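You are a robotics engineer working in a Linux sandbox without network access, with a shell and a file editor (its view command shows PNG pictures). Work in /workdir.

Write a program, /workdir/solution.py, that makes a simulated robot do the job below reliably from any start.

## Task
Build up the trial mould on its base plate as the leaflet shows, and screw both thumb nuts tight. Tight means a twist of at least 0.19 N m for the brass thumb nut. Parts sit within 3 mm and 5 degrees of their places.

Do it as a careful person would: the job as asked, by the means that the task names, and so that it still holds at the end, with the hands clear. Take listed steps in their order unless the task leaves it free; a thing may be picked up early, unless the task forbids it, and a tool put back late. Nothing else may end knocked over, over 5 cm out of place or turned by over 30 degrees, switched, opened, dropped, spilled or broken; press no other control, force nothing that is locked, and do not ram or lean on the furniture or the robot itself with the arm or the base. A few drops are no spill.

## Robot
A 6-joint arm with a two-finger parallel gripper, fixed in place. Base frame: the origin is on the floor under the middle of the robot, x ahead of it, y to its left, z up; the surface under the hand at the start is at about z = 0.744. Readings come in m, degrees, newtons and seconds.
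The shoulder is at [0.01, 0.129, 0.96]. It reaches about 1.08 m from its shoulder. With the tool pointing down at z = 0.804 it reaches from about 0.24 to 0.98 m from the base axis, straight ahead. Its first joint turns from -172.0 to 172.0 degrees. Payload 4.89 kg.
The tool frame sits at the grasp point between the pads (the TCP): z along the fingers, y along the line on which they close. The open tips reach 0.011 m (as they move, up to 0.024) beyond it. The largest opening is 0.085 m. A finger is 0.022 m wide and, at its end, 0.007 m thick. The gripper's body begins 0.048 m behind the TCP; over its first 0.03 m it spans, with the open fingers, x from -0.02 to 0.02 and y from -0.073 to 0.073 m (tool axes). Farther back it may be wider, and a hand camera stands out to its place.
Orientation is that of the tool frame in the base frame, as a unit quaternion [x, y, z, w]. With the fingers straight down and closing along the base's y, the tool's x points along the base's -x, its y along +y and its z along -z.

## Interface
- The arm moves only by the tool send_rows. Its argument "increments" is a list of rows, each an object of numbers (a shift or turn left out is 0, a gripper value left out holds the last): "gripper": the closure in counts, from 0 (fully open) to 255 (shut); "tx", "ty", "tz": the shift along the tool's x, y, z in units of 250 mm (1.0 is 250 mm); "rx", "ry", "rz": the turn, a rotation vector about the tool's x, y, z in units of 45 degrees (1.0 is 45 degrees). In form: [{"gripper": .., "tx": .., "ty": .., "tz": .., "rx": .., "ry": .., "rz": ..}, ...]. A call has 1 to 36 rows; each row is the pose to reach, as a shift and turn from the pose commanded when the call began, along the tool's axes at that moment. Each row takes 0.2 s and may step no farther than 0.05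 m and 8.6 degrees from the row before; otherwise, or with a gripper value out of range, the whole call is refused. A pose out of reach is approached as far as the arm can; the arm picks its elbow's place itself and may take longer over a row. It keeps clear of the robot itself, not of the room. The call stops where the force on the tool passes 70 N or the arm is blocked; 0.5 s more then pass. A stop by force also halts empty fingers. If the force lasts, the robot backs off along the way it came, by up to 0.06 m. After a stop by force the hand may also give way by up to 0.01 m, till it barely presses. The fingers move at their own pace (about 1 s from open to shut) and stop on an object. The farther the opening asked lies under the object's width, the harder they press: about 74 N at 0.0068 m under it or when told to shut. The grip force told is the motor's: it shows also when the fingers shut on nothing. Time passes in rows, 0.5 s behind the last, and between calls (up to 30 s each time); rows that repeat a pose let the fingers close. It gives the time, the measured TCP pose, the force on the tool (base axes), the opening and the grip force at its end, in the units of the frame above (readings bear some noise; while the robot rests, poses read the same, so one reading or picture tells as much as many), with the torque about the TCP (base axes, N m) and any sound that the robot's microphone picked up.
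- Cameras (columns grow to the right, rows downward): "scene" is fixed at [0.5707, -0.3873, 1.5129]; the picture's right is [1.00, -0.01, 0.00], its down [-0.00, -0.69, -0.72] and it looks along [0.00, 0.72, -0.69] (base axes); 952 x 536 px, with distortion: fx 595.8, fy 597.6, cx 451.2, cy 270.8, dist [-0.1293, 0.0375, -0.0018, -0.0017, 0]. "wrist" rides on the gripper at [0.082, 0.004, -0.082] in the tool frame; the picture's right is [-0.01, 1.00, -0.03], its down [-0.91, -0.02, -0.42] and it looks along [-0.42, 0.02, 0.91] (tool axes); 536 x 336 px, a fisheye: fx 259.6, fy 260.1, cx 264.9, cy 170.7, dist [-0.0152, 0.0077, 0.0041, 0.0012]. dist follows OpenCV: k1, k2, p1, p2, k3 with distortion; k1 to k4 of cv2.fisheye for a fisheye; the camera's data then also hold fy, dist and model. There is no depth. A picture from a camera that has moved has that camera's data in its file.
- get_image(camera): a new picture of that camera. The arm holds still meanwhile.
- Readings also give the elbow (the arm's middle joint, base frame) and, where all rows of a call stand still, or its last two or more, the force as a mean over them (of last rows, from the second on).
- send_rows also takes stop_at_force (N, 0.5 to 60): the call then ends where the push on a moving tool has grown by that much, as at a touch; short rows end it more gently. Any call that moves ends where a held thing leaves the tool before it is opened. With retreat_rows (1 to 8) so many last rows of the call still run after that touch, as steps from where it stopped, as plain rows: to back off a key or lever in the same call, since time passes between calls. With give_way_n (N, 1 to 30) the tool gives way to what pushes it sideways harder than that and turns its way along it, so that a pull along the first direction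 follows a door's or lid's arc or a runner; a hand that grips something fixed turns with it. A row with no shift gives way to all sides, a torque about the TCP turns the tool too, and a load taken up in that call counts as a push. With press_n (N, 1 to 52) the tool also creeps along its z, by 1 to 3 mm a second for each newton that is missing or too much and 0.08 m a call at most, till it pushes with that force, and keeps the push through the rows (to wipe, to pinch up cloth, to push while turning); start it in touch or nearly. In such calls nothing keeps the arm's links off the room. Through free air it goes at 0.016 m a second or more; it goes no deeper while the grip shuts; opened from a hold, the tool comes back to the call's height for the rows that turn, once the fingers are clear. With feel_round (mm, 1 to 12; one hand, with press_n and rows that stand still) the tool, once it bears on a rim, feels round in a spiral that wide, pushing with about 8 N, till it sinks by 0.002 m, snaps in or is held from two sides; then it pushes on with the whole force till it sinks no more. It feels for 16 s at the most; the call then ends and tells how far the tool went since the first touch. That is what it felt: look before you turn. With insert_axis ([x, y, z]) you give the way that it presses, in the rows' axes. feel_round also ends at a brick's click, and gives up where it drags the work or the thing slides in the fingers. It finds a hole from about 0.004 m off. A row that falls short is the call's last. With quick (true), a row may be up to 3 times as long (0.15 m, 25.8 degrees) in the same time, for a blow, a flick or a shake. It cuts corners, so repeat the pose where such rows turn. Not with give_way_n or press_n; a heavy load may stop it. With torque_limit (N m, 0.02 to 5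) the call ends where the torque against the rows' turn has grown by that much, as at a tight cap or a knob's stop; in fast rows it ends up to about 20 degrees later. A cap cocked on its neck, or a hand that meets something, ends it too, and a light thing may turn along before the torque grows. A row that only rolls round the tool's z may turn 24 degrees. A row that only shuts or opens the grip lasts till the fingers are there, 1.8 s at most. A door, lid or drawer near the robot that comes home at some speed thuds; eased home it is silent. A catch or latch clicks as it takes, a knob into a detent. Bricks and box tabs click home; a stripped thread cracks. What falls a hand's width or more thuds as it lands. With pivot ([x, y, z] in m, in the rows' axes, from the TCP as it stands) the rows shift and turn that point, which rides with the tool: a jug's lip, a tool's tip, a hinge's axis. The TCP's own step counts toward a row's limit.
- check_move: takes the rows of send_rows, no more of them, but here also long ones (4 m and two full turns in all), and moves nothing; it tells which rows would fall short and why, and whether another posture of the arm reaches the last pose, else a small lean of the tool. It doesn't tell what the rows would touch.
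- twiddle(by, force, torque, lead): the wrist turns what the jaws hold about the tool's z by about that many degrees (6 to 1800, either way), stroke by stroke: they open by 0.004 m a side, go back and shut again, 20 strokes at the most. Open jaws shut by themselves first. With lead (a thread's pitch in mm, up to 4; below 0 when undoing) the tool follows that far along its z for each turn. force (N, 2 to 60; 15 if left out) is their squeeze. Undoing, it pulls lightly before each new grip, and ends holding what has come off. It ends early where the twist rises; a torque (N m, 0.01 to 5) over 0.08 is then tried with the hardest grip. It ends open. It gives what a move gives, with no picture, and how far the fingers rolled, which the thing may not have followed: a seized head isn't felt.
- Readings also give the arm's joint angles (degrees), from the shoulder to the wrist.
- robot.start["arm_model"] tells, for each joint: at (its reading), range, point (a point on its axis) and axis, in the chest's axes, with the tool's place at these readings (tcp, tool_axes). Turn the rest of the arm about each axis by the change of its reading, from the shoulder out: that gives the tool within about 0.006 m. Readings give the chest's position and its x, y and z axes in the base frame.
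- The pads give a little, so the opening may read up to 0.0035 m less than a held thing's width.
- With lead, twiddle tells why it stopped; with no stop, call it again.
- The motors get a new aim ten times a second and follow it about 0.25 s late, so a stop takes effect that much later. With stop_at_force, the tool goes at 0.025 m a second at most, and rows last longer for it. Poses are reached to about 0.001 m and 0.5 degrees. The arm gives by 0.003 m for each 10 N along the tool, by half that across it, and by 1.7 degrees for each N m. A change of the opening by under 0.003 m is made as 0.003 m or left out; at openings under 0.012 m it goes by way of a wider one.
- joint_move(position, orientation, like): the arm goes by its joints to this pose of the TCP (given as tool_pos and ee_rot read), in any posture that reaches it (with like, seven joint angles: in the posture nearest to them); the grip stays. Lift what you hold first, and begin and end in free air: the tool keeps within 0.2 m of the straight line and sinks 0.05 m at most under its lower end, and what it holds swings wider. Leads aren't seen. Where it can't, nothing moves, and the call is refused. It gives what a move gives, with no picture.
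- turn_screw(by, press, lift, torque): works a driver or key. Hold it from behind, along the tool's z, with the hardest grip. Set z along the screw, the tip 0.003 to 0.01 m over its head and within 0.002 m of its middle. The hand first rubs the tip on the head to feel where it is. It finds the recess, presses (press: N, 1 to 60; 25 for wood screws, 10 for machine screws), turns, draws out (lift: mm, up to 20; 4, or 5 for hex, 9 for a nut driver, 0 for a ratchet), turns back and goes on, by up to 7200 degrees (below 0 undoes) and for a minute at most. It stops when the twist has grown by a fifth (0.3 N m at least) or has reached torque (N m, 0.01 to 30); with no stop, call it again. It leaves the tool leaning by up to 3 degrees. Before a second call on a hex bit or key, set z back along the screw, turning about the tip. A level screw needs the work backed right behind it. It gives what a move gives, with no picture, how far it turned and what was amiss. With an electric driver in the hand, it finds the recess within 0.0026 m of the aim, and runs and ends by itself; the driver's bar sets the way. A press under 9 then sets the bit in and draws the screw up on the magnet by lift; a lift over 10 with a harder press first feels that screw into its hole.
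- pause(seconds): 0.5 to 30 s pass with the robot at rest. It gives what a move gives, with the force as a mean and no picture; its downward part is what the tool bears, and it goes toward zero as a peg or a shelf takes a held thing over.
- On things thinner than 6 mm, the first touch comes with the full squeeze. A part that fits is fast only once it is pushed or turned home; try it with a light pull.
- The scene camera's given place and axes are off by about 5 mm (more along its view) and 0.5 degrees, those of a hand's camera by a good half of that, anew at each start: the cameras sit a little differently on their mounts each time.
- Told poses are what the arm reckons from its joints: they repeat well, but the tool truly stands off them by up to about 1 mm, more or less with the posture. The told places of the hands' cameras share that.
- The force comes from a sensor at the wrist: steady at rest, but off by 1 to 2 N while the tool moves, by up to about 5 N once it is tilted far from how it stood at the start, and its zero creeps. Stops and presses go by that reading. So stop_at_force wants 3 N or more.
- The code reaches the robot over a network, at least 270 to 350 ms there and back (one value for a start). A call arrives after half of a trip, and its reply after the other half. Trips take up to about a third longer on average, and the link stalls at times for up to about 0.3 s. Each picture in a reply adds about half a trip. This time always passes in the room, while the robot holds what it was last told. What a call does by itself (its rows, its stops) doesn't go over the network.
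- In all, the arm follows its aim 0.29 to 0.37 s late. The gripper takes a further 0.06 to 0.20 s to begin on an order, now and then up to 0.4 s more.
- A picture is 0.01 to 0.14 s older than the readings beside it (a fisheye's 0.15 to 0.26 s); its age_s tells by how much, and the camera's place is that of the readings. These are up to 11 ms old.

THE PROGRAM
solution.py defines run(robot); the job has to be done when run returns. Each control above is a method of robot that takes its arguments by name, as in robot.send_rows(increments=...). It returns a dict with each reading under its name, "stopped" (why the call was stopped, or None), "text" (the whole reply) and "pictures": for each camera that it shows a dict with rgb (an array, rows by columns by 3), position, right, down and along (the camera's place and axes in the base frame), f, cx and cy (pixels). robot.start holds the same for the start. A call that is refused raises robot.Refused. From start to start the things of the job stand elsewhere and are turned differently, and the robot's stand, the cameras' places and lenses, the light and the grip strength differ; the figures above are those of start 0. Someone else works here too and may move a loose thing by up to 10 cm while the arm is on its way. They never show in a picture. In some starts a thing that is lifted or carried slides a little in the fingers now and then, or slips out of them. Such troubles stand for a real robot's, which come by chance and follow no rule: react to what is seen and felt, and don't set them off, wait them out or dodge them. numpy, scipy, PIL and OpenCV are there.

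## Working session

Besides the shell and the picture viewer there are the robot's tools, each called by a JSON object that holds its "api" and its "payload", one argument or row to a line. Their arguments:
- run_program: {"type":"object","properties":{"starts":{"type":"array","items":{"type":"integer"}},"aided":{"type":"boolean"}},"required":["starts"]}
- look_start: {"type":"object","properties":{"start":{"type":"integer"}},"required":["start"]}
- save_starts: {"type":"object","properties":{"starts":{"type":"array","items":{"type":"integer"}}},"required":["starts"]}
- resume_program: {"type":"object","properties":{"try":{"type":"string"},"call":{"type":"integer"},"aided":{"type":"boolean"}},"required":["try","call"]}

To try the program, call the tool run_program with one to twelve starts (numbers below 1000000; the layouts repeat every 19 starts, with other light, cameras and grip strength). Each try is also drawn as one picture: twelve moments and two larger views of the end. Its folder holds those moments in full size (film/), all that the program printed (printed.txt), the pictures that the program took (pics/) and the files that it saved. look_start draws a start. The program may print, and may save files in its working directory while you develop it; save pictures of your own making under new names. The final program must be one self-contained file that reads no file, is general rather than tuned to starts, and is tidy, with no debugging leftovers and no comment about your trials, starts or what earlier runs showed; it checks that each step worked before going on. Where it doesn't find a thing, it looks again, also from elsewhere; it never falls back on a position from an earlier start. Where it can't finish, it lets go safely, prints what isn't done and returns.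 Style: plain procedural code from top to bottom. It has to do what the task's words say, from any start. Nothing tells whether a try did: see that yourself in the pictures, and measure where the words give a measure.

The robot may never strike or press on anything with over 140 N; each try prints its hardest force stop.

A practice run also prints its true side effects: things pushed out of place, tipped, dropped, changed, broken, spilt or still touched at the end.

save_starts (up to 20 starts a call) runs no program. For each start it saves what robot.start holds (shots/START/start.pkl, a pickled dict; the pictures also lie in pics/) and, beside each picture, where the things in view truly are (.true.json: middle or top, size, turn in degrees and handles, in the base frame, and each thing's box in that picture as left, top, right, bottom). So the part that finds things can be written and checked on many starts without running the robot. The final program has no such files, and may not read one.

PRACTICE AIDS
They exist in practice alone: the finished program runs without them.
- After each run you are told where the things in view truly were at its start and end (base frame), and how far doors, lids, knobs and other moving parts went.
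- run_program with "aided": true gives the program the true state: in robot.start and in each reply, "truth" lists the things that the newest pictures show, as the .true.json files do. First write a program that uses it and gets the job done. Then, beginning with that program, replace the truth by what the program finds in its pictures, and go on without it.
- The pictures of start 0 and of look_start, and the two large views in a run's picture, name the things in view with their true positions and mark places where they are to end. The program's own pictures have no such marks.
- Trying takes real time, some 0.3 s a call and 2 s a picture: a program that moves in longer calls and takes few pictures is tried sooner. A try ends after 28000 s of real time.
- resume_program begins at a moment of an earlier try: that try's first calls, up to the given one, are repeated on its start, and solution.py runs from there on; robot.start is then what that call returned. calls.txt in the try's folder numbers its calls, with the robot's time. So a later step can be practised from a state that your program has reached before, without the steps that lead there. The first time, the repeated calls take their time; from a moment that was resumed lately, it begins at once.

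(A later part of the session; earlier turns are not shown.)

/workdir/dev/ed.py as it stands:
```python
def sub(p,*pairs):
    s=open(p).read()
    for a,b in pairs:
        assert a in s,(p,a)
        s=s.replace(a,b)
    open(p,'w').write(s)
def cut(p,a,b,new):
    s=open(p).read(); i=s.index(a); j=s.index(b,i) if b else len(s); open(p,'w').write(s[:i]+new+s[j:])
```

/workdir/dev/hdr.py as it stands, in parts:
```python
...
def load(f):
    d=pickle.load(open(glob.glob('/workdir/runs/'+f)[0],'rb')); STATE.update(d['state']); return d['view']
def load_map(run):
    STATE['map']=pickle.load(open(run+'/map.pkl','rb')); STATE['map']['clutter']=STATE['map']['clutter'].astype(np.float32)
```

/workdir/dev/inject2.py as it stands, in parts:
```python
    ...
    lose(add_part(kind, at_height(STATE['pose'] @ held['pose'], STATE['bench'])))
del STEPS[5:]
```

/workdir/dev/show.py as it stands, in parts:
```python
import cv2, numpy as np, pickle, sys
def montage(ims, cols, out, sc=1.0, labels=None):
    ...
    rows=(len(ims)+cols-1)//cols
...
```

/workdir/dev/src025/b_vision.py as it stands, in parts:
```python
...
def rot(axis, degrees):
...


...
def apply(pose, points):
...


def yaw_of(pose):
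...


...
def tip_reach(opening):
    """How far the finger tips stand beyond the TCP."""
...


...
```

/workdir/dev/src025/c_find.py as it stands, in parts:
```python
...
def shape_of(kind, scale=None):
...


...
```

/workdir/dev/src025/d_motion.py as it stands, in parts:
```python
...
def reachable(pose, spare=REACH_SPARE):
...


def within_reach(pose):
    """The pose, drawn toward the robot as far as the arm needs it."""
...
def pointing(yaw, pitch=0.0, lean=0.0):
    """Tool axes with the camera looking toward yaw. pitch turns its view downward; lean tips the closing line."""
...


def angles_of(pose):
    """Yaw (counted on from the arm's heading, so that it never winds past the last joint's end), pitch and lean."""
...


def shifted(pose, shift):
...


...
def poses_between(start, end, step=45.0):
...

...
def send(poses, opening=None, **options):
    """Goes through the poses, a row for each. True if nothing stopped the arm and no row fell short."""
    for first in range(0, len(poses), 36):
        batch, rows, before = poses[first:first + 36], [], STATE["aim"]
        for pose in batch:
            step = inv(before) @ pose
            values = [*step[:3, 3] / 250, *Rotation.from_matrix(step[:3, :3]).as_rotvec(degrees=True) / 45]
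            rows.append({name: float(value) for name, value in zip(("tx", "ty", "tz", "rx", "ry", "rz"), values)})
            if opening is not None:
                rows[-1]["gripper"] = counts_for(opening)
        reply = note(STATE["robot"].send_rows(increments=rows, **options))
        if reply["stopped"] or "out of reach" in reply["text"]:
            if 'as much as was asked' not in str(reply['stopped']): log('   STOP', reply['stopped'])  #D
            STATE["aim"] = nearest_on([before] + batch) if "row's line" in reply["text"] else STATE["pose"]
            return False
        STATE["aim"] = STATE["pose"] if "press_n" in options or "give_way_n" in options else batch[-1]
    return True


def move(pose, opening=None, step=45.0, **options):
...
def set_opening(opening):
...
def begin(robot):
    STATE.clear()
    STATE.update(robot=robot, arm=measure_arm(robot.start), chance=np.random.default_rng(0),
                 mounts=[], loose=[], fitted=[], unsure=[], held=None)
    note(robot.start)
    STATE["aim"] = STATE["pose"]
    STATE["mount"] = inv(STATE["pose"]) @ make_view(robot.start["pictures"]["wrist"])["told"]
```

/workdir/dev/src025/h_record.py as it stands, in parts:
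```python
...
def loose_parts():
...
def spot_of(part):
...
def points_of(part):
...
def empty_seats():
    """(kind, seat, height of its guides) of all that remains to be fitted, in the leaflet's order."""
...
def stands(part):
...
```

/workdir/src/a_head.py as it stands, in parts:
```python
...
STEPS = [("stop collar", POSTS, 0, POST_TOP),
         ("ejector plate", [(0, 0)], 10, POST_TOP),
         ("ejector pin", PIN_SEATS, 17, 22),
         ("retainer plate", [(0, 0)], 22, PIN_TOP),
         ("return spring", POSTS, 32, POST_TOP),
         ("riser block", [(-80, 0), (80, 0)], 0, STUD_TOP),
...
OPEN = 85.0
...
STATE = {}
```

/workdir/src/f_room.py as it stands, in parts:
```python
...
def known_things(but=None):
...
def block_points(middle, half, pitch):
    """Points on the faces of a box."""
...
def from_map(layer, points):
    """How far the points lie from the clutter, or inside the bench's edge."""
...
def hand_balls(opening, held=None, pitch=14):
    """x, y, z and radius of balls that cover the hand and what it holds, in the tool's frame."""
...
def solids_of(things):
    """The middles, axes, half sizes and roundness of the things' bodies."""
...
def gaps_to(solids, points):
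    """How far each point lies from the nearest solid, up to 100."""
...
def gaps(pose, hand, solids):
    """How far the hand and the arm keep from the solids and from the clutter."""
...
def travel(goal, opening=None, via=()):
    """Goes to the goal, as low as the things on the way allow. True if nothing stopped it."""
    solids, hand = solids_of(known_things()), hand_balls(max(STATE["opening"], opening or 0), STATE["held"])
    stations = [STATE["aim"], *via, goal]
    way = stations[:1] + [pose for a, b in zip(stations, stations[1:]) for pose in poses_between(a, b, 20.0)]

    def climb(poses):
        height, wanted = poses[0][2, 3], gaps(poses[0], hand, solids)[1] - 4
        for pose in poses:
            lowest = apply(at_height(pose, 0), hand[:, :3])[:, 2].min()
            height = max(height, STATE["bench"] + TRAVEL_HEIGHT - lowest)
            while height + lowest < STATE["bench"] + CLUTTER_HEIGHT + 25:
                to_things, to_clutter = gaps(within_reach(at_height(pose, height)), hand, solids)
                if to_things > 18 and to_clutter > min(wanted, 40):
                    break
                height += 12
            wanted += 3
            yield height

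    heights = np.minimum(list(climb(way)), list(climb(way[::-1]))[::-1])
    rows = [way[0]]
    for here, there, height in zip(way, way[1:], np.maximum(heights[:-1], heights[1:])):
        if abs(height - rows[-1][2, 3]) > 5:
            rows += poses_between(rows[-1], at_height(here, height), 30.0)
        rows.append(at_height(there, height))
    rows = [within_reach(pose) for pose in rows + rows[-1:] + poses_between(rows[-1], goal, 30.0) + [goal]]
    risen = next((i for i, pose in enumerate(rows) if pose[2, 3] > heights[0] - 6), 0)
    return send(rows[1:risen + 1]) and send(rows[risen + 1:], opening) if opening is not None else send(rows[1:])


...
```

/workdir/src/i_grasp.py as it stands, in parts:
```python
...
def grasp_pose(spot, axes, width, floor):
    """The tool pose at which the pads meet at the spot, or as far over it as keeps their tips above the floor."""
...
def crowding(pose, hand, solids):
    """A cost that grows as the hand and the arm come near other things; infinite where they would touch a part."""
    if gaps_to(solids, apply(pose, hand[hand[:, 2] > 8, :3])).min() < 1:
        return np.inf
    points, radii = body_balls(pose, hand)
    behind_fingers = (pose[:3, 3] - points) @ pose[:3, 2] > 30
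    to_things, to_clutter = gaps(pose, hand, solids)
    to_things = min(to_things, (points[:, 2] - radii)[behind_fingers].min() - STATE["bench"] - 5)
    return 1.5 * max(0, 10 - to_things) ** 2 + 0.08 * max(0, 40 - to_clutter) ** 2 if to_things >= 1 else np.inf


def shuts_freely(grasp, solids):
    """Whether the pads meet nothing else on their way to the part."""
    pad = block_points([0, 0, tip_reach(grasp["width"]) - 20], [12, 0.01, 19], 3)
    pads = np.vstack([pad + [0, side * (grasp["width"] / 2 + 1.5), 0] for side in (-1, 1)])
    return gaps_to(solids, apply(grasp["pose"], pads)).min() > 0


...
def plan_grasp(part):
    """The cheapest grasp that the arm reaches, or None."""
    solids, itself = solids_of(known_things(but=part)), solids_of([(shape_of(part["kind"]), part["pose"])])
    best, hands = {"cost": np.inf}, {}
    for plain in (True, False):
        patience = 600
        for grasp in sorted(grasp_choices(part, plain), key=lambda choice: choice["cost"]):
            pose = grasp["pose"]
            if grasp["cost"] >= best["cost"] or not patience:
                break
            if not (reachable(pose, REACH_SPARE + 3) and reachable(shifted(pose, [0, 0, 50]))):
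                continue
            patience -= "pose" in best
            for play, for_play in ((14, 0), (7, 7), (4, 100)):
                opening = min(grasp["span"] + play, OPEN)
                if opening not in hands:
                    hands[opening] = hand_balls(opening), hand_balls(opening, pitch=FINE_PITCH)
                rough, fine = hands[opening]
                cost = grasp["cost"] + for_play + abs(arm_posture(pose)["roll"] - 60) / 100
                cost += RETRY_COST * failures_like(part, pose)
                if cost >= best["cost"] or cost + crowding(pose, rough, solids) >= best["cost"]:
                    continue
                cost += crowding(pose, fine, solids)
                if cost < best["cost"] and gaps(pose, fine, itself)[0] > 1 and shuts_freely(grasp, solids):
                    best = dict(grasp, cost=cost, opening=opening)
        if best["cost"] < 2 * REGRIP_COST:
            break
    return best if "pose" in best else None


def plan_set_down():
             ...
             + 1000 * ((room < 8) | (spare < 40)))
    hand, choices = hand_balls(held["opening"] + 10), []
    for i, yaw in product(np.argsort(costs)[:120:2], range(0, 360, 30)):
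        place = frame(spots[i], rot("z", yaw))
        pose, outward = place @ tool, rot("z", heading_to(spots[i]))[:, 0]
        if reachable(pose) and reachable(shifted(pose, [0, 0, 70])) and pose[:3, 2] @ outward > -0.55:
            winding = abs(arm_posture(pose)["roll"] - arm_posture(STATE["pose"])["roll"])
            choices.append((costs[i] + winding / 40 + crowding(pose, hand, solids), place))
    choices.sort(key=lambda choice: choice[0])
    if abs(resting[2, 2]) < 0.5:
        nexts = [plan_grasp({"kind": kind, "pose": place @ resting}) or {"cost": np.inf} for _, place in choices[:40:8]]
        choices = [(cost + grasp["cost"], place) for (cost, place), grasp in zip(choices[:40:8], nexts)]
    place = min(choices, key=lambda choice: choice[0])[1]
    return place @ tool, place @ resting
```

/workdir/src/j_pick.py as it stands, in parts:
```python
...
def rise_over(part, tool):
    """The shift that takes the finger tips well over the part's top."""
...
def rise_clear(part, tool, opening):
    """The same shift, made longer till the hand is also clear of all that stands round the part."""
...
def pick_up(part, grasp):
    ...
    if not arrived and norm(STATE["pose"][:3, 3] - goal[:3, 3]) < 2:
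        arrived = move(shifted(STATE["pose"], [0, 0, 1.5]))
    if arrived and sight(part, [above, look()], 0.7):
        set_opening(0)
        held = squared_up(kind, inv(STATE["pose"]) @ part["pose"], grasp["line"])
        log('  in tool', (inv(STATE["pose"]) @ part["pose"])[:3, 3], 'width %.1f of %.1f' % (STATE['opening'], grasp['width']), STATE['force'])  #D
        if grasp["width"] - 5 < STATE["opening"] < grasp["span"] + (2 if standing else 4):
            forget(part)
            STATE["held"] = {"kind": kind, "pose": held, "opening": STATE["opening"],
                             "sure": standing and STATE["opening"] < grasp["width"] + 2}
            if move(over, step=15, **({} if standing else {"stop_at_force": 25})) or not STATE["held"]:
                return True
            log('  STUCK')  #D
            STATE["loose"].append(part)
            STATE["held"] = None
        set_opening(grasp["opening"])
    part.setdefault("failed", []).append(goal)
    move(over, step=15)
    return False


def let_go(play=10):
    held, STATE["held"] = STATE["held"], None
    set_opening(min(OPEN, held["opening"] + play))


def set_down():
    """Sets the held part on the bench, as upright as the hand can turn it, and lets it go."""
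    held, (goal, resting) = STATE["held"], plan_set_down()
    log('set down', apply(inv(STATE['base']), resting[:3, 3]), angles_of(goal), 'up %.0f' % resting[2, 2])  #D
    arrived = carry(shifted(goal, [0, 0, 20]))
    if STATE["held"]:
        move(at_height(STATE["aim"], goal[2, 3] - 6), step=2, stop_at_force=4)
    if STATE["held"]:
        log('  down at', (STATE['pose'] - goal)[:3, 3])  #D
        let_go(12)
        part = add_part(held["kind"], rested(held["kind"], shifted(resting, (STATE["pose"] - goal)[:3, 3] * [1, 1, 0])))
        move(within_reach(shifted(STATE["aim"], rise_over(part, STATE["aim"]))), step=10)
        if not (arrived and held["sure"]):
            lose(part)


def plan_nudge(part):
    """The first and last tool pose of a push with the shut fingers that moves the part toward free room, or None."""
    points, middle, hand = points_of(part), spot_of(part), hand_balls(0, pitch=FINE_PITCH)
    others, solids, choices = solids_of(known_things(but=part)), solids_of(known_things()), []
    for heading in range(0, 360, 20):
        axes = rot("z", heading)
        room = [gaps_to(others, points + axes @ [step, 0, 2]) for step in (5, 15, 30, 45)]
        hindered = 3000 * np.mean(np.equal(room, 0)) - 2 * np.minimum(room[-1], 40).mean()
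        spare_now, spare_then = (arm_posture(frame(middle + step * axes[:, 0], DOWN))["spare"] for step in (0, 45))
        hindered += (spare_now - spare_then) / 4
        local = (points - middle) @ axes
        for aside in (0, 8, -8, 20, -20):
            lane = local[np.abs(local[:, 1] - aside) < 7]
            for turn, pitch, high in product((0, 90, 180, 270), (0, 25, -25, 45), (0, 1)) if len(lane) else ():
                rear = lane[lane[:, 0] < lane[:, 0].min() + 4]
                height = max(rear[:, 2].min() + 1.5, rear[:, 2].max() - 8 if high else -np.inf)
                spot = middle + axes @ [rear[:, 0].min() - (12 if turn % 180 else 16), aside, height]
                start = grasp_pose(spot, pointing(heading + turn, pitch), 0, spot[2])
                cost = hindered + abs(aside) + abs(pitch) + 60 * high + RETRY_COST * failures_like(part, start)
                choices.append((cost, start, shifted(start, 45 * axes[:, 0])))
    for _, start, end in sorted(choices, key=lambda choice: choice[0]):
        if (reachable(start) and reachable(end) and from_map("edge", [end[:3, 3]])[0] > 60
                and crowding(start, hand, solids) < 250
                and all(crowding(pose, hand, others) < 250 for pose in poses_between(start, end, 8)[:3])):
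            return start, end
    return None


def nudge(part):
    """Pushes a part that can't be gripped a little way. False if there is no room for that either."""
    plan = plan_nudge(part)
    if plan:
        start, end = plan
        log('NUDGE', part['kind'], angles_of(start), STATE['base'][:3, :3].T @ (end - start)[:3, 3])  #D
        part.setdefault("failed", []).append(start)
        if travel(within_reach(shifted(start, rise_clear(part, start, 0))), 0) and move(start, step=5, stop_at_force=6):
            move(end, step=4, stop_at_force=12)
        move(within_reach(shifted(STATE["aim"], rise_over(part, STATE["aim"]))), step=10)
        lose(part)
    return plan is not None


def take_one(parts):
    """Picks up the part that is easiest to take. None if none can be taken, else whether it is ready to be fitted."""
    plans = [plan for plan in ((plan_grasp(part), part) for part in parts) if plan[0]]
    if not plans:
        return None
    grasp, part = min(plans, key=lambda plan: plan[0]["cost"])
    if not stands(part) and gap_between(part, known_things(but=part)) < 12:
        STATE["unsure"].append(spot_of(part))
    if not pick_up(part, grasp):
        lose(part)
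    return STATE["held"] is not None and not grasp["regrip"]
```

```bash
cd /workdir; dev/S 026 | grep -v "look over\|set down" | cut -c1-125 | awk '/^==/{print;next} {print}' > /tmp/s26; wc /tmp/s26; grep -v "stray\|find" /tmp/s26 | head -5; sed -n '/start208/,/start209/p' /tmp/s26 | head -120
```

```text
 1397 15252 67705 /tmp/s26
Tue Jan  5 15:02:53 2027
== 026_start202 layout 12 1881.5 state 28_10
 183 survey 0.76 scale 0.954 bench 741.1 parts 11
 195 pick stop collar [-80 0 0] cost 3 
 224 INJECTED stop collar (67, 4) [64 4 63]
== 026_start208 layout 18 3394.1 state 45_10
 183 survey 0.77 scale 0.990 bench 739.5 parts 11
 195 pick stop collar [-50 0 0] cost 0 
 232 INJECTED stop collar (60, -12) [60 -11 53]
 257 stray stop collar 0.89 64/0 tilt 180 [66 -21 6]
 284 stray stop collar 0.87 61/0 tilt 2 [66 -20 5]
 289 pick stop collar [16 -15 0] cost 298 STRAY [0 1 0] open 33
 358 stray stop collar 0.90 104/0 tilt 1 [433 -83 -10]
 390 pick stop collar [-46 0 0] cost 0 
 423 INJECTED stop collar (63, -14) [63 -13 26]
 450 stray stop collar 0.86 68/-0 tilt 179 [60 -14 5]
 477 stray stop collar 0.90 76/0 tilt 2 [60 -14 5]
 482 pick stop collar [-78 -7 0] cost 150 STRAY [0 1 0] open 26
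 549 stray stop collar 0.89 105/-0 tilt 1 [-166 45 -11]
 579 pick stop collar [-3 0 0] cost 0 
 598 DROPPED stop collar [393 672 111] 0.0
 623 stray stop collar 0.89 97/1 tilt 1 [-135 22 -11]
 672 pick stop collar [137 -3 0] cost 4 
 698 SAYS heard: thud
 698 DROPPED stop collar [484 585 130] 0.0
 724 stray stop collar 0.62 35/28 tilt 98 [-86 -131 -6]
 756 stray stop collar 0.65 41/19 tilt 91 [-85 -133 -6]
 760 pick stop collar [-92 -15 0] cost 249 STRAY [-1 0 0] open 33
 773 BLOCKED [0 0 15]
 800 stray stop collar 0.69 42/14 tilt 90 [-85 -132 -6]
 828 stray stop collar 0.61 37/0 tilt 91 [-85 -133 -6]
 833 pick stop collar [87 -15 0] cost 249 STRAY [0 -1 0] open 33
 847 BLOCKED [0 0 18]
 874 stray stop collar 0.68 39/17 tilt 93 [-85 -132 -6]
 901 stray stop collar 0.65 41/0 tilt 92 [-85 -133 -6]
 906 pick stop collar [-94 15 0] cost 259 STRAY [-1 -1 0] open 33
 925 BLOCKED [0 0 18]
 952 stray stop collar 0.71 43/19 tilt 90 [-85 -133 -6]
 979 stray stop collar 0.60 37/0 tilt 92 [-85 -133 -6]
 984 pick stop collar [87 15 0] cost 259 STRAY [1 -0 0] open 33
 999 BLOCKED [-0 0 16]
1026 stray stop collar 0.65 36/22 tilt 91 [-85 -133 -6]
1054 stray stop collar 0.69 41/0 tilt 92 [-85 -133 -7]
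1059 pick stop collar [-95 44 0] cost 266 STRAY [0 1 0] open 33
1079 BLOCKED [-0 0 18]
1105 stray stop collar 0.71 44/23 tilt 91 [-85 -133 -7]
1133 stray stop collar 0.74 49/0 tilt 88 [-85 -132 -6]
1138 pick stop collar [85 44 0] cost 266 STRAY [-0 1 0] open 33
1156 BLOCKED [-0 1 16]
1184 stray stop collar 0.76 49/22 tilt 90 [-85 -133 -6]
1212 stray stop collar 0.66 42/0 tilt 93 [-85 -133 -6]
1217 pick stop collar [-78 -36 0] cost 295 STRAY [-1 1 0] open 39
1237 BLOCKED [0 0 17]
1264 stray stop collar 0.64 37/22 tilt 94 [-85 -133 -7]
1293 stray stop collar 0.67 45/0 tilt 93 [-85 -133 -6]
1298 pick stop collar [-107 -36 0] cost 295 STRAY [-1 -1 0] open 39
1310 BLOCKED [-0 -0 9]
1338 stray stop collar 0.78 53/23 tilt 90 [-85 -133 -6]
1364 stray stop collar 0.66 44/19 tilt 90 [-85 -133 -6]
1369 pick stop collar [-94 0 -20] cost 278 STRAY [0 -1 0] open 33
1382 BLOCKED [0 0 4]
1409 stray stop collar 0.67 45/22 tilt 91 [-85 -133 -6]
1438 stray stop collar 0.66 44/0 tilt 93 [-85 -133 -6]
1442 pick stop collar [102 -36 0] cost 295 STRAY [1 1 0] open 39
1459 BLOCKED [0 0 17]
1486 stray stop collar 0.65 40/23 tilt 93 [-85 -133 -7]
1513 stray stop collar 0.64 40/0 tilt 89 [-85 -133 -6]
1518 pick stop collar [-93 -15 0] cost 399 STRAY [-1 -1 0] open 33
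1538 BLOCKED [-0 -0 14]
1566 stray stop collar 0.72 48/20 tilt 90 [-85 -133 -6]
1593 stray stop collar 0.76 52/0 tilt 89 [-85 -133 -7]
1598 pick stop collar [71 -36 0] cost 359 STRAY [-1 0 0] open 39
1614 BLOCKED [-0 -0 18]
1642 stray stop collar 0.66 43/25 tilt 91 [-85 -133 -7]
1669 stray stop collar 0.67 45/0 tilt 90 [-85 -133 -6]
1673 pick stop collar [86 -15 0] cost 399 STRAY [1 1 0] open 33
1686 BLOCKED [0 -0 18]
1712 stray stop collar 0.74 48/26 tilt 90 [-85 -133 -7]
1738 stray stop collar 0.71 47/0 tilt 91 [-85 -133 -6]
1743 pick stop collar [88 15 0] cost 410 STRAY [1 -0 0] open 33
1755 BLOCKED [-0 -0 15]
1782 stray stop collar 0.65 42/21 tilt 91 [-85 -132 -6]
1809 stray stop collar 0.65 44/23 tilt 90 [-85 -133 -6]
1814 pick stop collar [-94 44 0] cost 416 STRAY [-1 -0 0] open 33
1835 BLOCKED [-0 -0 18]
1861 stray stop collar 0.71 47/21 tilt 90 [-85 -132 -7]
1888 stray stop collar 0.69 46/0 tilt 92 [-85 -133 -6]
1893 pick stop collar [87 44 0] cost 416 STRAY [1 0 0] open 33
1910 BLOCKED [0 0 5]
1937 stray stop collar 0.77 51/23 tilt 89 [-85 -133 -7]
1964 stray stop collar 0.68 43/0 tilt 93 [-85 -133 -6]
1968 pick stop collar [-78 -36 0] cost 445 STRAY [-1 0 0] open 39
1989 BLOCKED [0 1 3]
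2016 stray stop collar 0.79 56/0 tilt 90 [-85 -133 -6]
2044 stray stop collar 0.74 51/0 tilt 89 [-85 -133 -6]
2048 pick stop collar [102 -36 0] cost 445 STRAY [0 -1 0] open 39
2067 BLOCKED [0 0 11]
2094 stray stop collar 0.67 46/25 tilt 92 [-85 -132 -6]
2122 stray stop collar 0.76 56/0 tilt 90 [-85 -133 -6]
2126 pick stop collar [-80 15 0] cost 448 STRAY [-0 -1 0] open 39
2146 BLOCKED [1 0 10]
2174 stray stop collar 0.68 44/25 tilt 91 [-85 -133 -7]
2200 stray stop collar 0.77 51/0 tilt 92 [-85 -132 -6]
2205 pick stop collar [-110 -36 0] cost 445 STRAY [-0 -1 0] open 39
2268 stray stop collar 0.91 106/0 tilt 1 [-364 -94 -11]
2476 pick epin [-127 -10 0] cost 30 
2540 pick retainer plate [-25 15 0] cost 86 
2558 DROPPED retainer plate [252 694 55] 22.4
2582 stray retainer plate 0.92 237/0 tilt 180 [-241 -56 -11]
2587 pick retainer plate [-25 15 0] cost 86 
2656 pick return spring [90 -10 0] cost 40 
2691 INJECTED return spring (47, -15) [47 -15 55]
2717 stray return spring 0.86 71/3 tilt 179 [46 -17 45]
2743 stray return spring 0.86 92/0 tilt 0 [46 -17 45]
2748 pick return spring [-129 29 0] cost 363 STRAY [1 0 0] open 21
2802 stray return spring 0.71 47/31 tilt 90 [55 -15 40]
2829 stray return spring 0.60 38/21 tilt 90 [56 -15 40]
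2834 pick return spring [127 -15 0] cost 315 STRAY [1 -1 0] open 31
2896 stray return spring 0.84 112/0 tilt 0 [-366 -69 -3]
2926 pick return spring [43 3 0] cost 4 
2963 INJECTED return spring (50, -20) [49 -19 57]
2991 stray return spring 0.84 81/2 tilt 1 [49 -21 45]
3017 stray return spring 0.85 91/0 tilt 1 [49 -21 45]
3022 pick return spring [45 -15 0] cost 212 STRAY [1 -0 0] open 24
3085 stray return spring 0.85 111/2 tilt 1 [-169 16 -3]
```

```bash
cd /workdir; cat > dev/t35.py <<'E'
exec(open('/workdir/dev/hdr.py').read())
for run,st,row in (('026_start202','5_0',16),('026_start202','8_0',18),('026_start203','25_8',16),('026_start206','17_8',12)):
    R='/workdir/runs/'+run; STATE.clear(); STATE.update(pickle.load(open(f'{R}/state_{st}.pkl','rb'))); load_map(R)
    kind=empty_seats()[0][0]
    g,part=min([p for p in ((plan_grasp(q),q) for q in loose_parts() if q['kind']==kind and (stands(q)==(kind!='stop collar'))) if p[0]],key=lambda p:p[0]['cost'])
    calls=[]
    def send(poses,opening=None,**o): calls.append(poses); return True
    rise=rise_clear(part,g['pose'],g['opening']); travel(within_reach(shifted(g['pose'],rise)),g['opening'])
    print(run,st,angles_of(g['pose']),'rise',rise[2].round(),rise_over(part,g['pose'])[2].round(),'opening',STATE['opening'],'->',round(g['opening']),[len(c) for c in calls])
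    solids=solids_of(known_things())
    for i,p in list(enumerate(calls[-1],1))[row-5:row+1]:
        print('  row',i,apply(inv(STATE['base']),p[:3,3]).round(),angles_of(p).round(),'gap open %.1f  narrowed %.1f  clutter %.0f'%(gaps(p,hand_balls(85,pitch=4),solids)[0],*gaps(p,hand_balls(g['opening'],pitch=4),solids)))
E
python3 dev/t35.py; sed -n 150,185p runs/026_start203/log.txt | grep -v SAYS | cut -c1-170; sed -n 70,84p runs/026_start202/log.txt | cut -c1-200
```

```text
026_start202 5_0 [ 7.47 15.    0.  ] rise 98.0 53.0 opening 85.2 -> 33 [0, 18]
  row 12 [ 73.   8. 117.] [-12.  10.   0.] gap open 23.5  narrowed 2.5  clutter 127
  row 13 [ 74.   9. 117.] [-5. 12.  0.] gap open 25.5  narrowed 3.5  clutter 129
  row 14 [ 76.  10. 117.] [ 1. 13.  0.] gap open 27.9  narrowed 4.7  clutter 130
  row 15 [ 77.  11. 117.] [ 7. 15.  0.] gap open 31.1  narrowed 5.6  clutter 131
  row 16 [ 77.  11. 117.] [ 7. 15.  0.] gap open 31.1  narrowed 5.6  clutter 131
  row 17 [ 77.  11. 126.] [ 7. 15.  0.] gap open 36.3  narrowed 13.7  clutter 134
026_start202 8_0 [-96.09  -7.    -0.  ] rise 103.0 53.0 opening 85.2 -> 33 [0, 36]
  row 14 [57. -8. 81.] [36. -6. -0.] gap open 18.7  narrowed 0.0  clutter 120
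  row 15 [57. -8. 99.] [36. -6. -0.] gap open 18.7  narrowed 0.0  clutter 126
  row 16 [ 57.  -8. 117.] [36. -6. -0.] gap open 22.6  narrowed 0.1  clutter 131
  row 17 [ 56.  -8. 117.] [28. -6. -0.] gap open 22.1  narrowed 0.5  clutter 130
  row 18 [ 56.  -8. 117.] [20. -6. -0.] gap open 21.8  narrowed 0.8  clutter 129
  row 19 [ 56.  -8. 117.] [13. -6. -0.] gap open 22.0  narrowed 1.2  clutter 126
026_start203 25_8 [-18.96   0.     0.  ] rise 60.0 60.0 opening 85.2 -> 31 [0, 23]
  row 12 [-81.  38.  97.] [-67.  -3.   0.] gap open 19.6  narrowed 0.0  clutter 88
  row 13 [-81.  38.  79.] [-67.  -3.   0.] gap open 19.6  narrowed 0.0  clutter 82
  row 14 [-96.  38.  79.] [-60.  -2.   0.] gap open 25.3  narrowed 4.4  clutter 98
  row 15 [-111.   38.   79.] [-54.  -2.   0.] gap open 32.1  narrowed 15.6  clutter 116
  row 16 [-126.   38.   79.] [-47.  -2.   0.] gap open 37.5  narrowed 27.8  clutter 113
  row 17 [-141.   38.   79.] [-40.  -1.   0.] gap open 44.2  narrowed 39.4  clutter 109
026_start206 17_8 [-7.12  0.    0.  ] rise 61.0 61.0 opening 85.1 -> 32 [0, 21]
  row 8 [-79.  35. 128.] [-57.  -4.   0.] gap open 27.8  narrowed 6.9  clutter 73
  row 9 [-79.  35. 104.] [-57.  -4.   0.] gap open 19.8  narrowed 0.0  clutter 66
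  row 10 [-79.  35.  80.] [-57.  -4.   0.] gap open 17.9  narrowed 0.0  clutter 65
  row 11 [-91.  33.  80.] [-51.  -3.   0.] gap open 19.5  narrowed 0.0  clutter 79
  row 12 [-102.   32.   80.] [-45.  -3.   0.] gap open 20.7  narrowed 0.0  clutter 94
  row 13 [-114.   30.   80.] [-38.  -2.   0.] gap open 24.0  narrowed 7.4  clutter 105
 899.9   stray stop collar score 0.61 weight 27 rival 0 tilt 93 [60.9  -6.72  7.78]
 899.9   record rack 0.75 [-0.07 -0.11  0.  ]
 899.9   record ejector pin 0.58 [-0.06 -0.07  0.  ]
 899.9   record ejector pin 0.55 [0.04 0.07 0.  ]
 899.9   record ejector pin 0.53 [-0.02 -0.4   0.  ]
 927.1    mend [0. 0. 0.] [ 0.    0.   -0.14]
 927.1   stray stop collar score 0.62 weight 33 rival 0 tilt 89 [61.43 -7.01  8.05]
 931.5 state 9_0
 931.5 pick stop collar [-33.02  36.    -0.  ] cost 534 STRAY [ 0.09 -1.   -0.  ] open 46
 948.4   sight stop collar [673.11 397.84 760.88] [0.2  0.24 0.  ] agree 0.84
 955.4   sight stop collar [673.61 397.64 760.76] [ 0.5  -0.2  -0.12] agree 0.70
 957.5   in tool [-1.12  0.42 21.27] width 34.8 of 18.3 [ 0.  -4.4  3.4]
 959.1 DROPPED stop collar [672.   393.61  22.74] 27.2
 959.1 look over [ 62.79  -8.63 -13.98]
 960.8    STOP stopped in row 2: the force on the tool passed its limit at 82 N (the readings are from after the stop); the commanded pose is now the measured one
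 963.9    STOP stopped in row 2: the force on the tool passed its limit at 97 N (the readings are from after the stop); the commanded pose is now the measured one
 967.0    STOP stopped in row 2: the force on the tool passed its limit at 106 N (the readings are from after the stop); the commanded pose is now the measured one
 968.3    mend [-3.05 -6.65  2.55] [0.   0.31 1.24]
 979.5    mend [ 2.11  4.72 -1.15] [0.26 0.   0.13]
 979.5   stray stop collar score 0.44 weight 15 rival 15 tilt 101 [ 44.23 104.62   3.5 ]
 979.5   record rack 0.73 [ 1.12 -0.56  0.  ]
 979.5   record ejector pin 0.71 [ 0.47 -0.24  0.  ]
 979.5   record ejector pin 0.65 [0.2  0.32 0.  ]
 979.5   record ejector pin None [0.02 0.23 0.  ]
 509.5 pick stop collar [ 7.47 15.    0.  ] cost 185 STRAY [-0.22  0.98  0.  ] open 33
 517.5    SAYS stops so far: 1, the hardest at 81 N
 517.5    STOP stopped in row 16: the force on the tool passed its limit at 81 N (the readings are from after the stop); the commanded pose is now the measured one
 517.5 look over [69.23 -0.27  5.01]
 518.7    SAYS stops so far: 1, the hardest at 81 N
 523.3    SAYS stops so far: 1, the hardest at 81 N
 524.6    SAYS stops so far: 1, the hardest at 81 N
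 524.6    mend [-1.68  0.   -0.24] [0. 0. 0.]
 528.9    SAYS stops so far: 1, the hardest at 81 N
 530.3    SAYS stops so far: 1, the hardest at 81 N
 530.3    mend [ 0.    0.   -0.54] [ 0.   -0.12  0.  ]
 534.8    SAYS stops so far: 1, the hardest at 81 N
 536.1    SAYS stops so far: 1, the hardest at 81 N
 536.1    mend [0. 0. 0.] [0.   0.   0.21]
 540.2    SAYS stops so far: 1, the hardest at 81 N
```

```bash
cd /workdir; python3 - <<'E'
exec(open('dev/ed.py').read())
sub('src/f_room.py',
('''    """Goes to the goal, as low as the things on the way allow. True if nothing stopped it."""
    solids, hand = solids_of(known_things()), hand_balls(max(STATE["opening"], opening or 0), STATE["held"])
''','''    """Goes to the goal over the things on the way; a held part is kept as low as they allow. True if it got there."""
    solids, hand = solids_of(known_things()), hand_balls(STATE["opening"], STATE["held"])
    if opening is not None:
        count = int(np.ceil(abs(opening - STATE["opening"]) / 30))
        hand = np.vstack([hand_balls(width) for width in np.linspace(opening, STATE["opening"], count + 1)])
'''),
('''    heights = np.minimum(list(climb(way)), list(climb(way[::-1]))[::-1])
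''','''    climbs = np.array([list(climb(way)), list(climb(way[::-1]))[::-1]])
    heights = climbs.min(0) if STATE["held"] else climbs.max(0)
'''))
sub('src/d_motion.py',
('''    for first in range(0, len(poses), 36):
''','''    if opening is not None:
        STATE["shut"] = opening == 0
    for first in range(0, len(poses), 36):
'''),
('''unsure=[], held=None)''','''unsure=[], held=None, shut=False)'''))
sub('src/j_pick.py',
('''"pose": held, "opening": STATE["opening"],''','''"pose": held, "opening": min(STATE["opening"], grasp["width"]),'''),
('''    held, STATE["held"] = STATE["held"], None
    set_opening(min(OPEN, held["opening"] + play))
''','''    STATE["held"] = None
    set_opening(min(OPEN, STATE["opening"] + play))
'''))
sub('src/z_run.py',
('''        set_down()
    while STATE["unsure"]:''','''        set_down()
    if STATE["shut"]:  # fingers that have lost their part may have shut on something else
        let_go()
    while STATE["unsure"]:'''),
('''    if STATE["held"]:
        let_go()
    move(within''','''    if STATE["shut"]:
        let_go()
    move(within'''))
sub('dev/inject2.py',('del STEPS[5:]','''_build = build_mould
_advance = advance
def advance():
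    if len(STATE['fitted']) >= 10: raise StopIteration
    return _advance()
def build_mould():
    try: _build()
    except StopIteration: pass'''))
E
for n in 202 203 206 209 211; do echo "== $n"; grep -E "INJECTED|BLOCKED|STUCK|NUDGE|DROPPED|STRAY|NO GRASP|SEARCH|in tool|set down" runs/026_start$n/log.txt | awk '/STRAY/{s=1} /in tool/{if(!s)next; s=0} {print}' | sed -E 's/ +/ /g; s/\.[0-9]+//g; s/STRAY \[[^]]*\]//; s/stop collar/col/; s/return spring/spr/; s/(set down) .*/\1/; s/in tool \[[^]]*\]//' | cut -c1-70 | paste -sd'|' ; done; grep -n "travel(" src/*.py
```

```text
== 202
 224 INJECTED col (67, 4) [63 4. 63]| 279 NO GRASP ['col']| 336 NO GRASP ['col']| 394 NO GRASP ['col']| 451 NO GRASP ['col']| 509 pick col [ 7 15. 0. ] cost 185  open 33| 572 pick col [187 -15. 0. ] cost 185  open 33| 597  width 18 of 18 [-0 -0 1]| 602 set down| 694 INJECTED col (58, -16) [ 56 -14 59 ]| 750 pick col [-96 -7. -0. ] cost 177  open 33| 813 pick col [79 15. 0. ] cost 155  open 26| 833  width 18 of 18 [-1 0 -0]| 838 set down|1242 set down|1324 INJECTED spr (58, -17) [ 55 -16 52]|1422 INJECTED spr (2, 1) [ 1 1 42]|1478 pick spr [-53 -0. -0. ] cost 92  open 31|1496  width 16 of 16 [-0 0. 0]|1499 set down|1592 INJECTED spr (50, -20) [ 47 -18 55]|1647 pick spr [ 38 -22. -0. ] cost 183  open 24|1669  width 16 of 16 [-0 -0 1. ]|1672 set down|1776 pick spr [-124 -15. -0. ] cost 124  open 31|1798  width 17 of 16 [-0 0 0]|1801 set down
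== 203
 220 INJECTED col (63, -14) [ 60 -14 49]| 273 pick col [21 22. 0. ] cost 343  open 46| 294  width 37 of 18 [ 1 -7 0]| 352 pick col [ 22 -29. 0. ] cost 474  open 46| 375  width 37 of 18 [ 2 -0 1]| 433 pick col [-30 -22. 0. ] cost 452  open 46| 455  width 27 of 18 [ -9. -10 3]| 456 STUCK| 513 pick col [146 -36. 0. ] cost 379  open 46| 539  width 26 of 18 [ -6 -13 4]| 541 STUCK| 597 pick col [-31 36. 0. ] cost 384  open 46| 621  width 26 of 18 [ -7 -15 5. ]| 623 STUCK| 680 pick col [148 22. 0. ] cost 452  open 46| 707  width 27 of 18 [-10 -4 4]| 708 STUCK| 764 pick col [22 22. 0. ] cost 493  open 46| 786  width 37 of 18 [ 1 -4 1]| 844 pick col [148 -36. 0. ] cost 530  open 46| 873  width 26 of 18 [ -7 -13 5]| 874 STUCK| 931 pick col [-33 36. -0. ] cost 534  open 46| 957  width 34 of 18 [ 0. -4 3]| 959 DROPPED col [672. 393 22] 27|1040 INJECTED col (58, -16) [ 54 -14 62]|1124 pick col [-80 0. 0. ] cost 92  open 32|1142  width 18 of 18 [0 1 0]|1144 set down|1205 pick col [ 11 -15. 0. ] cost 352  open 32|1223  width 18 of 18 [-0 1 0]|1227 set down|1657 INJECTED spr (43, 17) [39 15 54]|1709 pick spr [31 0. -0. ] cost 154  open 31|1728  width 16 of 16 [1. 0 0]|1731 set down|1823 INJECTED spr (50, -20) [ 47 -18 54]|1877 pick spr [-124 36. 0. ] cost 470  open 21|1906  width 16 of 16 [-0 2 -0]|1910 set down|2034 INJECTED spr (9, 15) [ 8 13 38]|2087 pick spr [-74 0. 0. ] cost 110  open 31|2103  width 16 of 16 [-0 0 0]|2106 set down
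== 206
 242 INJECTED col (66, -4) [66 -3 10]| 300 pick col [-47 -7. 0. ] cost 139  open 34| 321  width 19 of 19 [-0 0 0]| 327 set down| 417 INJECTED col (58, -16) [ 58 -16 60]| 472 pick col [77 15. 0. ] cost 159  open 27| 494  width 19 of 19 [1 0 0]| 499 set down| 626 set down| 955 INJECTED spr (58, -17) [ 58 -16 54]|1011 pick spr [-63 -0. 0. ] cost 167  open 32|1035  width 17 of 17 [-0 0 0]|1039 set down|1135 INJECTED spr (4, 7) [ 3 7 44]|1190 pick spr [-42 -3. 0. ] cost 127  open 32|1212  width 17 of 17 [-1 -0 -0]|1215 set down|1343 INJECTED spr (47, -15) [ 47 -15 58 ]|1399 pick spr [ 44 -29. -0. ] cost 320  open 22|1425  width 17 of 17 [-1 -2. -1]|1428 set down
== 209
 246 INJECTED col (66, -4) [67 -4 28]| 304 pick col [11 15. -0. ] cost 157  open 34| 324  width 19 of 20 [-0 3 0]| 329 set down| 423 INJECTED col (63, -14) [ 65 -13 28]| 481 pick col [-72 -15. -0. ] cost 300  open 27| 499  width 19 of 20 [ 6 2 -0]| 504 set down| 625 set down| 961 INJECTED spr (4, 7) [ 4 7 47]|1016 pick spr [-38 -6. 0. ] cost 206  open 25|1035  width 18 of 18 [-0 0 0]|1038 set down|1131 INJECTED spr (50, -20) [ 51 -20 59]|1188 pick spr [-130 36. -0. ] cost 436  open 22|1211  width 17 of 18 [-0 0 -1]|1214 set down|1306 INJECTED spr (4, 7) [ 4 7 47]|1364 pick spr [-42 -6. -0. ] cost 201  open 25|1383  width 18 of 18 [ 0. -0 -0]|1386 set down
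== 211
 233 INJECTED col (58, -16) [ 58 -15 58]| 291 pick col [-90 -7. 0. ] cost 161  open 33| 316  width 19 of 19 [6. 0 0]| 321 set down| 410 INJECTED col (60, -12) [ 59 -11 60]| 466 pick col [14 0. -0. ] cost 64  open 33| 484  width 19 of 19 [0 0 0]| 487 set down| 915 INJECTED spr (43, 17) [42 16 56]| 970 pick spr [29 0. 0. ] cost 178  open 31| 989  width 17 of 17 [-0 0. 0]| 992 set down|1083 INJECTED spr (50, -20) [ 49 -19 56]|1173 INJECTED spr (58, -17) [ 57 -16 56]|1228 pick spr [-58 22. -0. ] cost 217  open 31|1250  width 17 of 17 [3 1. 0]|1254 set down|1352 pick spr [ 7 -22. 0. ] cost 187  open 37|1369  width 17 of 17 [-2 0 0]|1373 set down
src/e_survey.py:127:        travel(pose, OPEN)
src/e_survey.py:133:                travel(pose, 40)
src/f_room.py:142:def travel(goal, opening=None, via=()):
src/f_room.py:192:            return travel(goal, via=[via])
src/f_room.py:193:    return travel(goal)
src/h_record.py:105:        travel(pose, OPEN)
src/j_pick.py:20:    if not travel(within_reach(shifted(grasp["pose"], rise)), grasp["opening"]):
src/j_pick.py:107:        if travel(within_reach(shifted(start, rise_clear(part, start, 0))), 0) and move(start, step=5, stop_at_force=6):
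src/z_run.py:32:        travel(frame(spot + [0, 0, 60], pointing(heading_to(spot))), 45)
```

```bash
cd /workdir; cat > dev/t36.py <<'E'
exec(open('/workdir/dev/hdr.py').read())
for run,st in (('026_start202','1_0'),('026_start202','3_0'),('026_start203','1_0'),('026_start203','4_0'),('026_start203','8_0')):
    R='/workdir/runs/'+run; STATE.clear(); STATE.update(pickle.load(open(f'{R}/state_{st}.pkl','rb'))); load_map(R)
    part=[q for q in loose_parts() if q['kind']=='stop collar' and not stands(q)][0]
    B=inv(STATE['base']); t=time.time(); g=plan_grasp(part); t1=time.time(); n=plan_nudge(part)
    print(run,st,apply(B,spot_of(part)),'axis',(B@part['pose'])[:3,2],'grasp',g and round(g['cost']),'nudge',n and (apply(B,n[0][:3,3]).round(),(B[:3,:3]@(n[1]-n[0])[:3,3]).round(),angles_of(n[0]).round()),'%.0f %.0f s'%(t1-t,time.time()-t1))
fs=sorted(glob.glob('/workdir/runs/026_start203/k*sight_stop_collar.pkl'))
montage([pickle.load(open(f,'rb'))['view']['rgb'] for f in fs[2:8]],3,'v/c203.png')
E
python3 dev/t36.py
```

```text
026_start202 1_0 [69.26 -0.22  5.  ] axis [ 0. -0.  1.] grasp None nudge None 3 1 s
026_start202 3_0 [69.23 -0.26  4.98] axis [ 0. -0.  1.] grasp None nudge None 3 1 s
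026_start203 1_0 [61.75 -7.14  7.62] axis [-0.75 -0.66 -0.  ] grasp 343 nudge None 4 1 s
026_start203 4_0 [61.47 -6.81  7.85] axis [-0.76 -0.65 -0.  ] grasp 379 nudge None 5 1 s
026_start203 8_0 [61.47 -7.26  7.83] axis [-0.75 -0.67  0.  ] grasp 530 nudge None 7 2 s
```

View /workdir/v/c203.png

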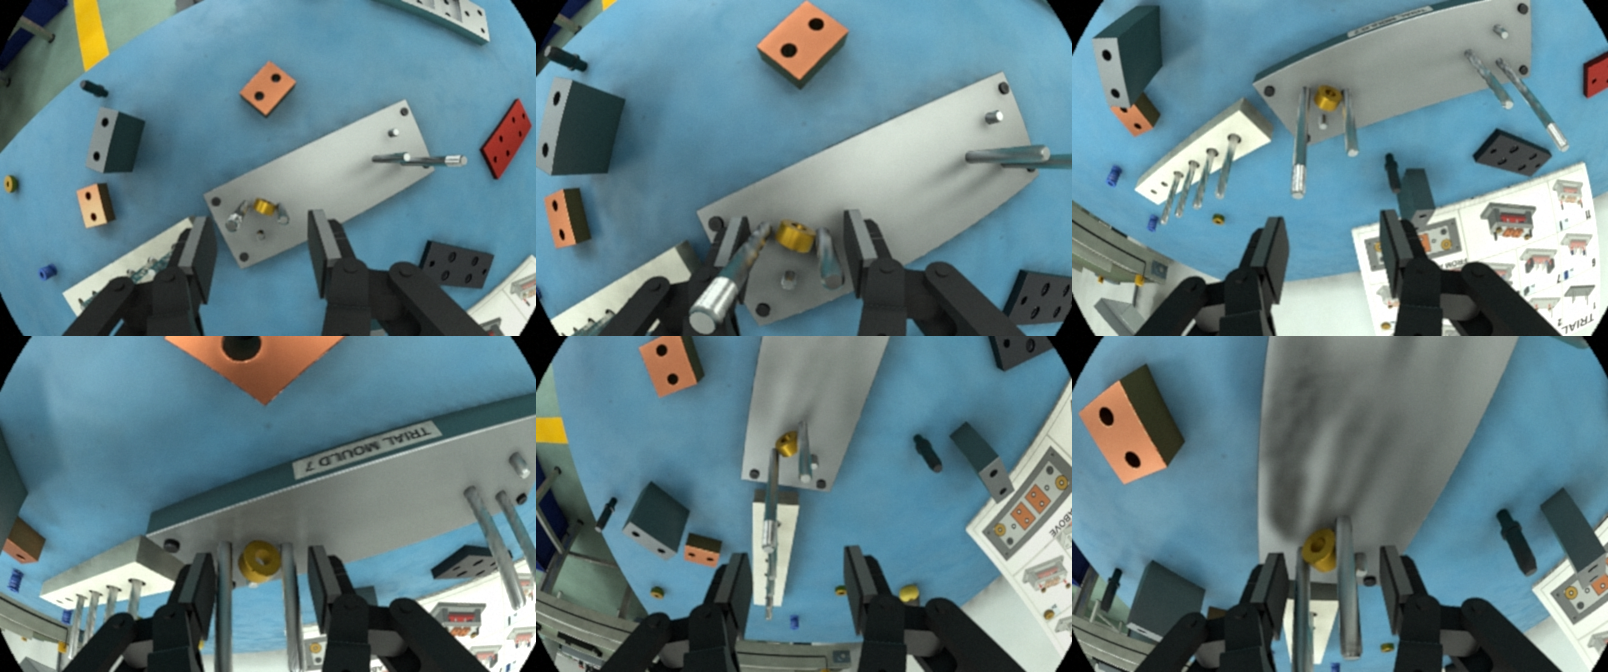

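```bash
cd /workdir; python3 - <<'E'
exec(open('dev/ed.py').read())
sub('src/i_grasp.py',
('''def shuts_freely(grasp, solids):
    """Whether the pads meet nothing else on their way to the part."""
    pad = block_points([0, 0, tip_reach(grasp["width"]) - 20], [12, 0.01, 19], 3)
    pads = np.vstack([pad + [0, side * (grasp["width"] / 2 + 1.5), 0] for side in (-1, 1)])
''','''def shuts_freely(grasp, opening, solids):
    """Whether the pads meet nothing else on their way to the part."""
    pad = block_points([0, 0, tip_reach(grasp["width"]) - 20], [11.5, 0.01, 19], 3)
    widths = np.arange(grasp["width"] + 3, opening, 8)
    pads = np.vstack([pad + [0, side * width / 2, 0] for side in (-1, 1) for width in widths])
'''),
('''gaps(pose, fine, itself)[0] > 1 and shuts_freely(grasp, solids):''','''gaps(pose, fine, itself)[0] > 1 and shuts_freely(grasp, opening, solids):'''),
('''hand[:, 2] > 8, :3])).min() < 1:''','''hand[:, 2] > 8, :3])).min() < 0.2:'''),
('''    return 1.5 * max(0, 10 - to_things) ** 2 + 0.08 * max(0, 40 - to_clutter) ** 2 if to_things >= 1 else np.inf
''','''    if to_things < 0.2:
        return np.inf
    return 1.5 * max(0, 10 - to_things) ** 2 + 400 * max(0, 1 - to_things) + 0.08 * max(0, 40 - to_clutter) ** 2
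'''))
cut('src/j_pick.py','''    for _, start, end in sorted(choices''','''def nudge''','''    choices.sort(key=lambda choice: choice[0])
    for free_steps, (_, start, end) in product((6, 3), choices):
        way = poses_between(start, end, 4)
        if (reachable(start) and reachable(end) and from_map("edge", [end[:3, 3]])[0] > 60
                and crowding(start, hand, solids) < 250
                and all(crowding(pose, hand, others) < 250 for pose in way[:free_steps])):
            return start, end
    return None


''')
sub('src/j_pick.py',('''    if not stands(part) and gap_between''','''    if len(part.get("failed", [])) % 4 == 3 and nudge(part):
        return False
    if not stands(part) and gap_between'''))
E
export OMP_NUM_THREADS=1 OPENBLAS_NUM_THREADS=1; python3 dev/t36.py
```

```text
026_start202 1_0 [69.26 -0.22  5.  ] axis [ 0. -0.  1.] grasp 310 nudge None 5 6 s
026_start202 3_0 [69.23 -0.26  4.98] axis [ 0. -0.  1.] grasp None nudge None 4 5 s
026_start203 1_0 [61.75 -7.14  7.62] axis [-0.75 -0.66 -0.  ] grasp 634 nudge None 18 6 s
026_start203 4_0 [61.47 -6.81  7.85] axis [-0.76 -0.65 -0.  ] grasp 682 nudge None 19 7 s
026_start203 8_0 [61.47 -7.26  7.83] axis [-0.75 -0.67  0.  ] grasp 657 nudge None 21 7 s
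```

```bash
cd /workdir; cat > dev/t37.py <<'E'
exec(open('/workdir/dev/hdr.py').read())
# how far can the shut fingers push the part before the hand meets something else?
for run,st in (('026_start202','3_0'),('026_start203','4_0')):
    R='/workdir/runs/'+run; STATE.clear(); STATE.update(pickle.load(open(f'{R}/state_{st}.pkl','rb'))); load_map(R)
    part=[q for q in loose_parts() if q['kind']=='stop collar' and not stands(q)][0]
    others=solids_of(known_things(but=part)[:1]); itself=solids_of([(shape_of(part['kind']),part['pose'])]); mid=spot_of(part); P=points_of(part); res=[]
    for op in (0,85):
      hand=hand_balls(op,pitch=4)[:,:3]; hand=hand[hand[:,2]>-80]; tips=hand[hand[:,2]>tip_reach(op)-14]
      for h,turn,pitch,z in product(range(0,360,20),(0,90,180),(0,25,45,56),(P[:,2].min()+1.5,P[:,2].max()-5)):
        ax=rot('z',h+yaw_of(STATE['base'])); A=pointing(h+yaw_of(STATE['base'])+turn,pitch)
        p0=shifted(grasp_pose(mid*[1,1,0]+[0,0,z],A,op,z),A[:,1]*(op/2+4)*(op>0)); c=None
        for s in np.arange(-32,12,2.):
            p=shifted(p0,s*ax[:,0])
            if c is None and gaps_to(itself,apply(p,tips)).min()<1: c=s
            if c is not None and gaps_to(others,apply(p,hand)).min()<0.3: break
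        if c is not None: res.append((s-c,op,h,turn,pitch,round(z-P[:,2].min()),c,reachable(p0)))
    res.sort(reverse=True); print(run)
    for op in (0,85): print([tuple(int(x) for x in r) for r in res if r[1]==op][:8])
E
export OMP_NUM_THREADS=1 OPENBLAS_NUM_THREADS=1; python3 dev/t37.py
```

```text
026_start202
[(4, 0, 300, 90, 56, 5, -24, 0), (4, 0, 300, 90, 56, 2, -24, 0), (4, 0, 300, 90, 45, 5, -24, 1), (4, 0, 300, 90, 45, 2, -24, 1), (4, 0, 200, 180, 25, 2, -20, 1), (2, 0, 300, 90, 25, 2, -24, 1), (2, 0, 200, 180, 45, 5, -14, 1), (2, 0, 200, 180, 45, 2, -16, 1)]
[(20, 85, 80, 180, 56, 2, -14, 0), (18, 85, 200, 180, 56, 2, -14, 0), (18, 85, 200, 180, 45, 2, -16, 1), (18, 85, 80, 180, 56, 5, -12, 0), (16, 85, 200, 180, 56, 5, -12, 0), (16, 85, 200, 180, 45, 5, -14, 1), (16, 85, 180, 180, 56, 2, -14, 1), (14, 85, 80, 180, 45, 5, -14, 0)]
026_start203
[(0, 0, 340, 180, 56, 13, -10, 1), (0, 0, 340, 180, 56, 2, -18, 1), (0, 0, 340, 180, 45, 13, -8, 1), (0, 0, 340, 180, 45, 2, -20, 1), (0, 0, 340, 180, 25, 13, -8, 1), (0, 0, 340, 180, 25, 2, -24, 1), (0, 0, 340, 180, 0, 13, -20, 1), (0, 0, 340, 180, 0, 2, -22, 1)]
[(20, 85, 240, 180, 56, 13, -10, 0), (12, 85, 240, 180, 45, 13, -8, 0), (12, 85, 220, 180, 56, 13, -8, 0), (10, 85, 260, 180, 45, 13, -10, 0), (8, 85, 260, 180, 56, 13, -10, 0), (8, 85, 100, 180, 56, 13, -10, 1), (6, 85, 260, 180, 25, 13, -10, 1), (6, 85, 220, 180, 45, 13, -8, 1)]
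```

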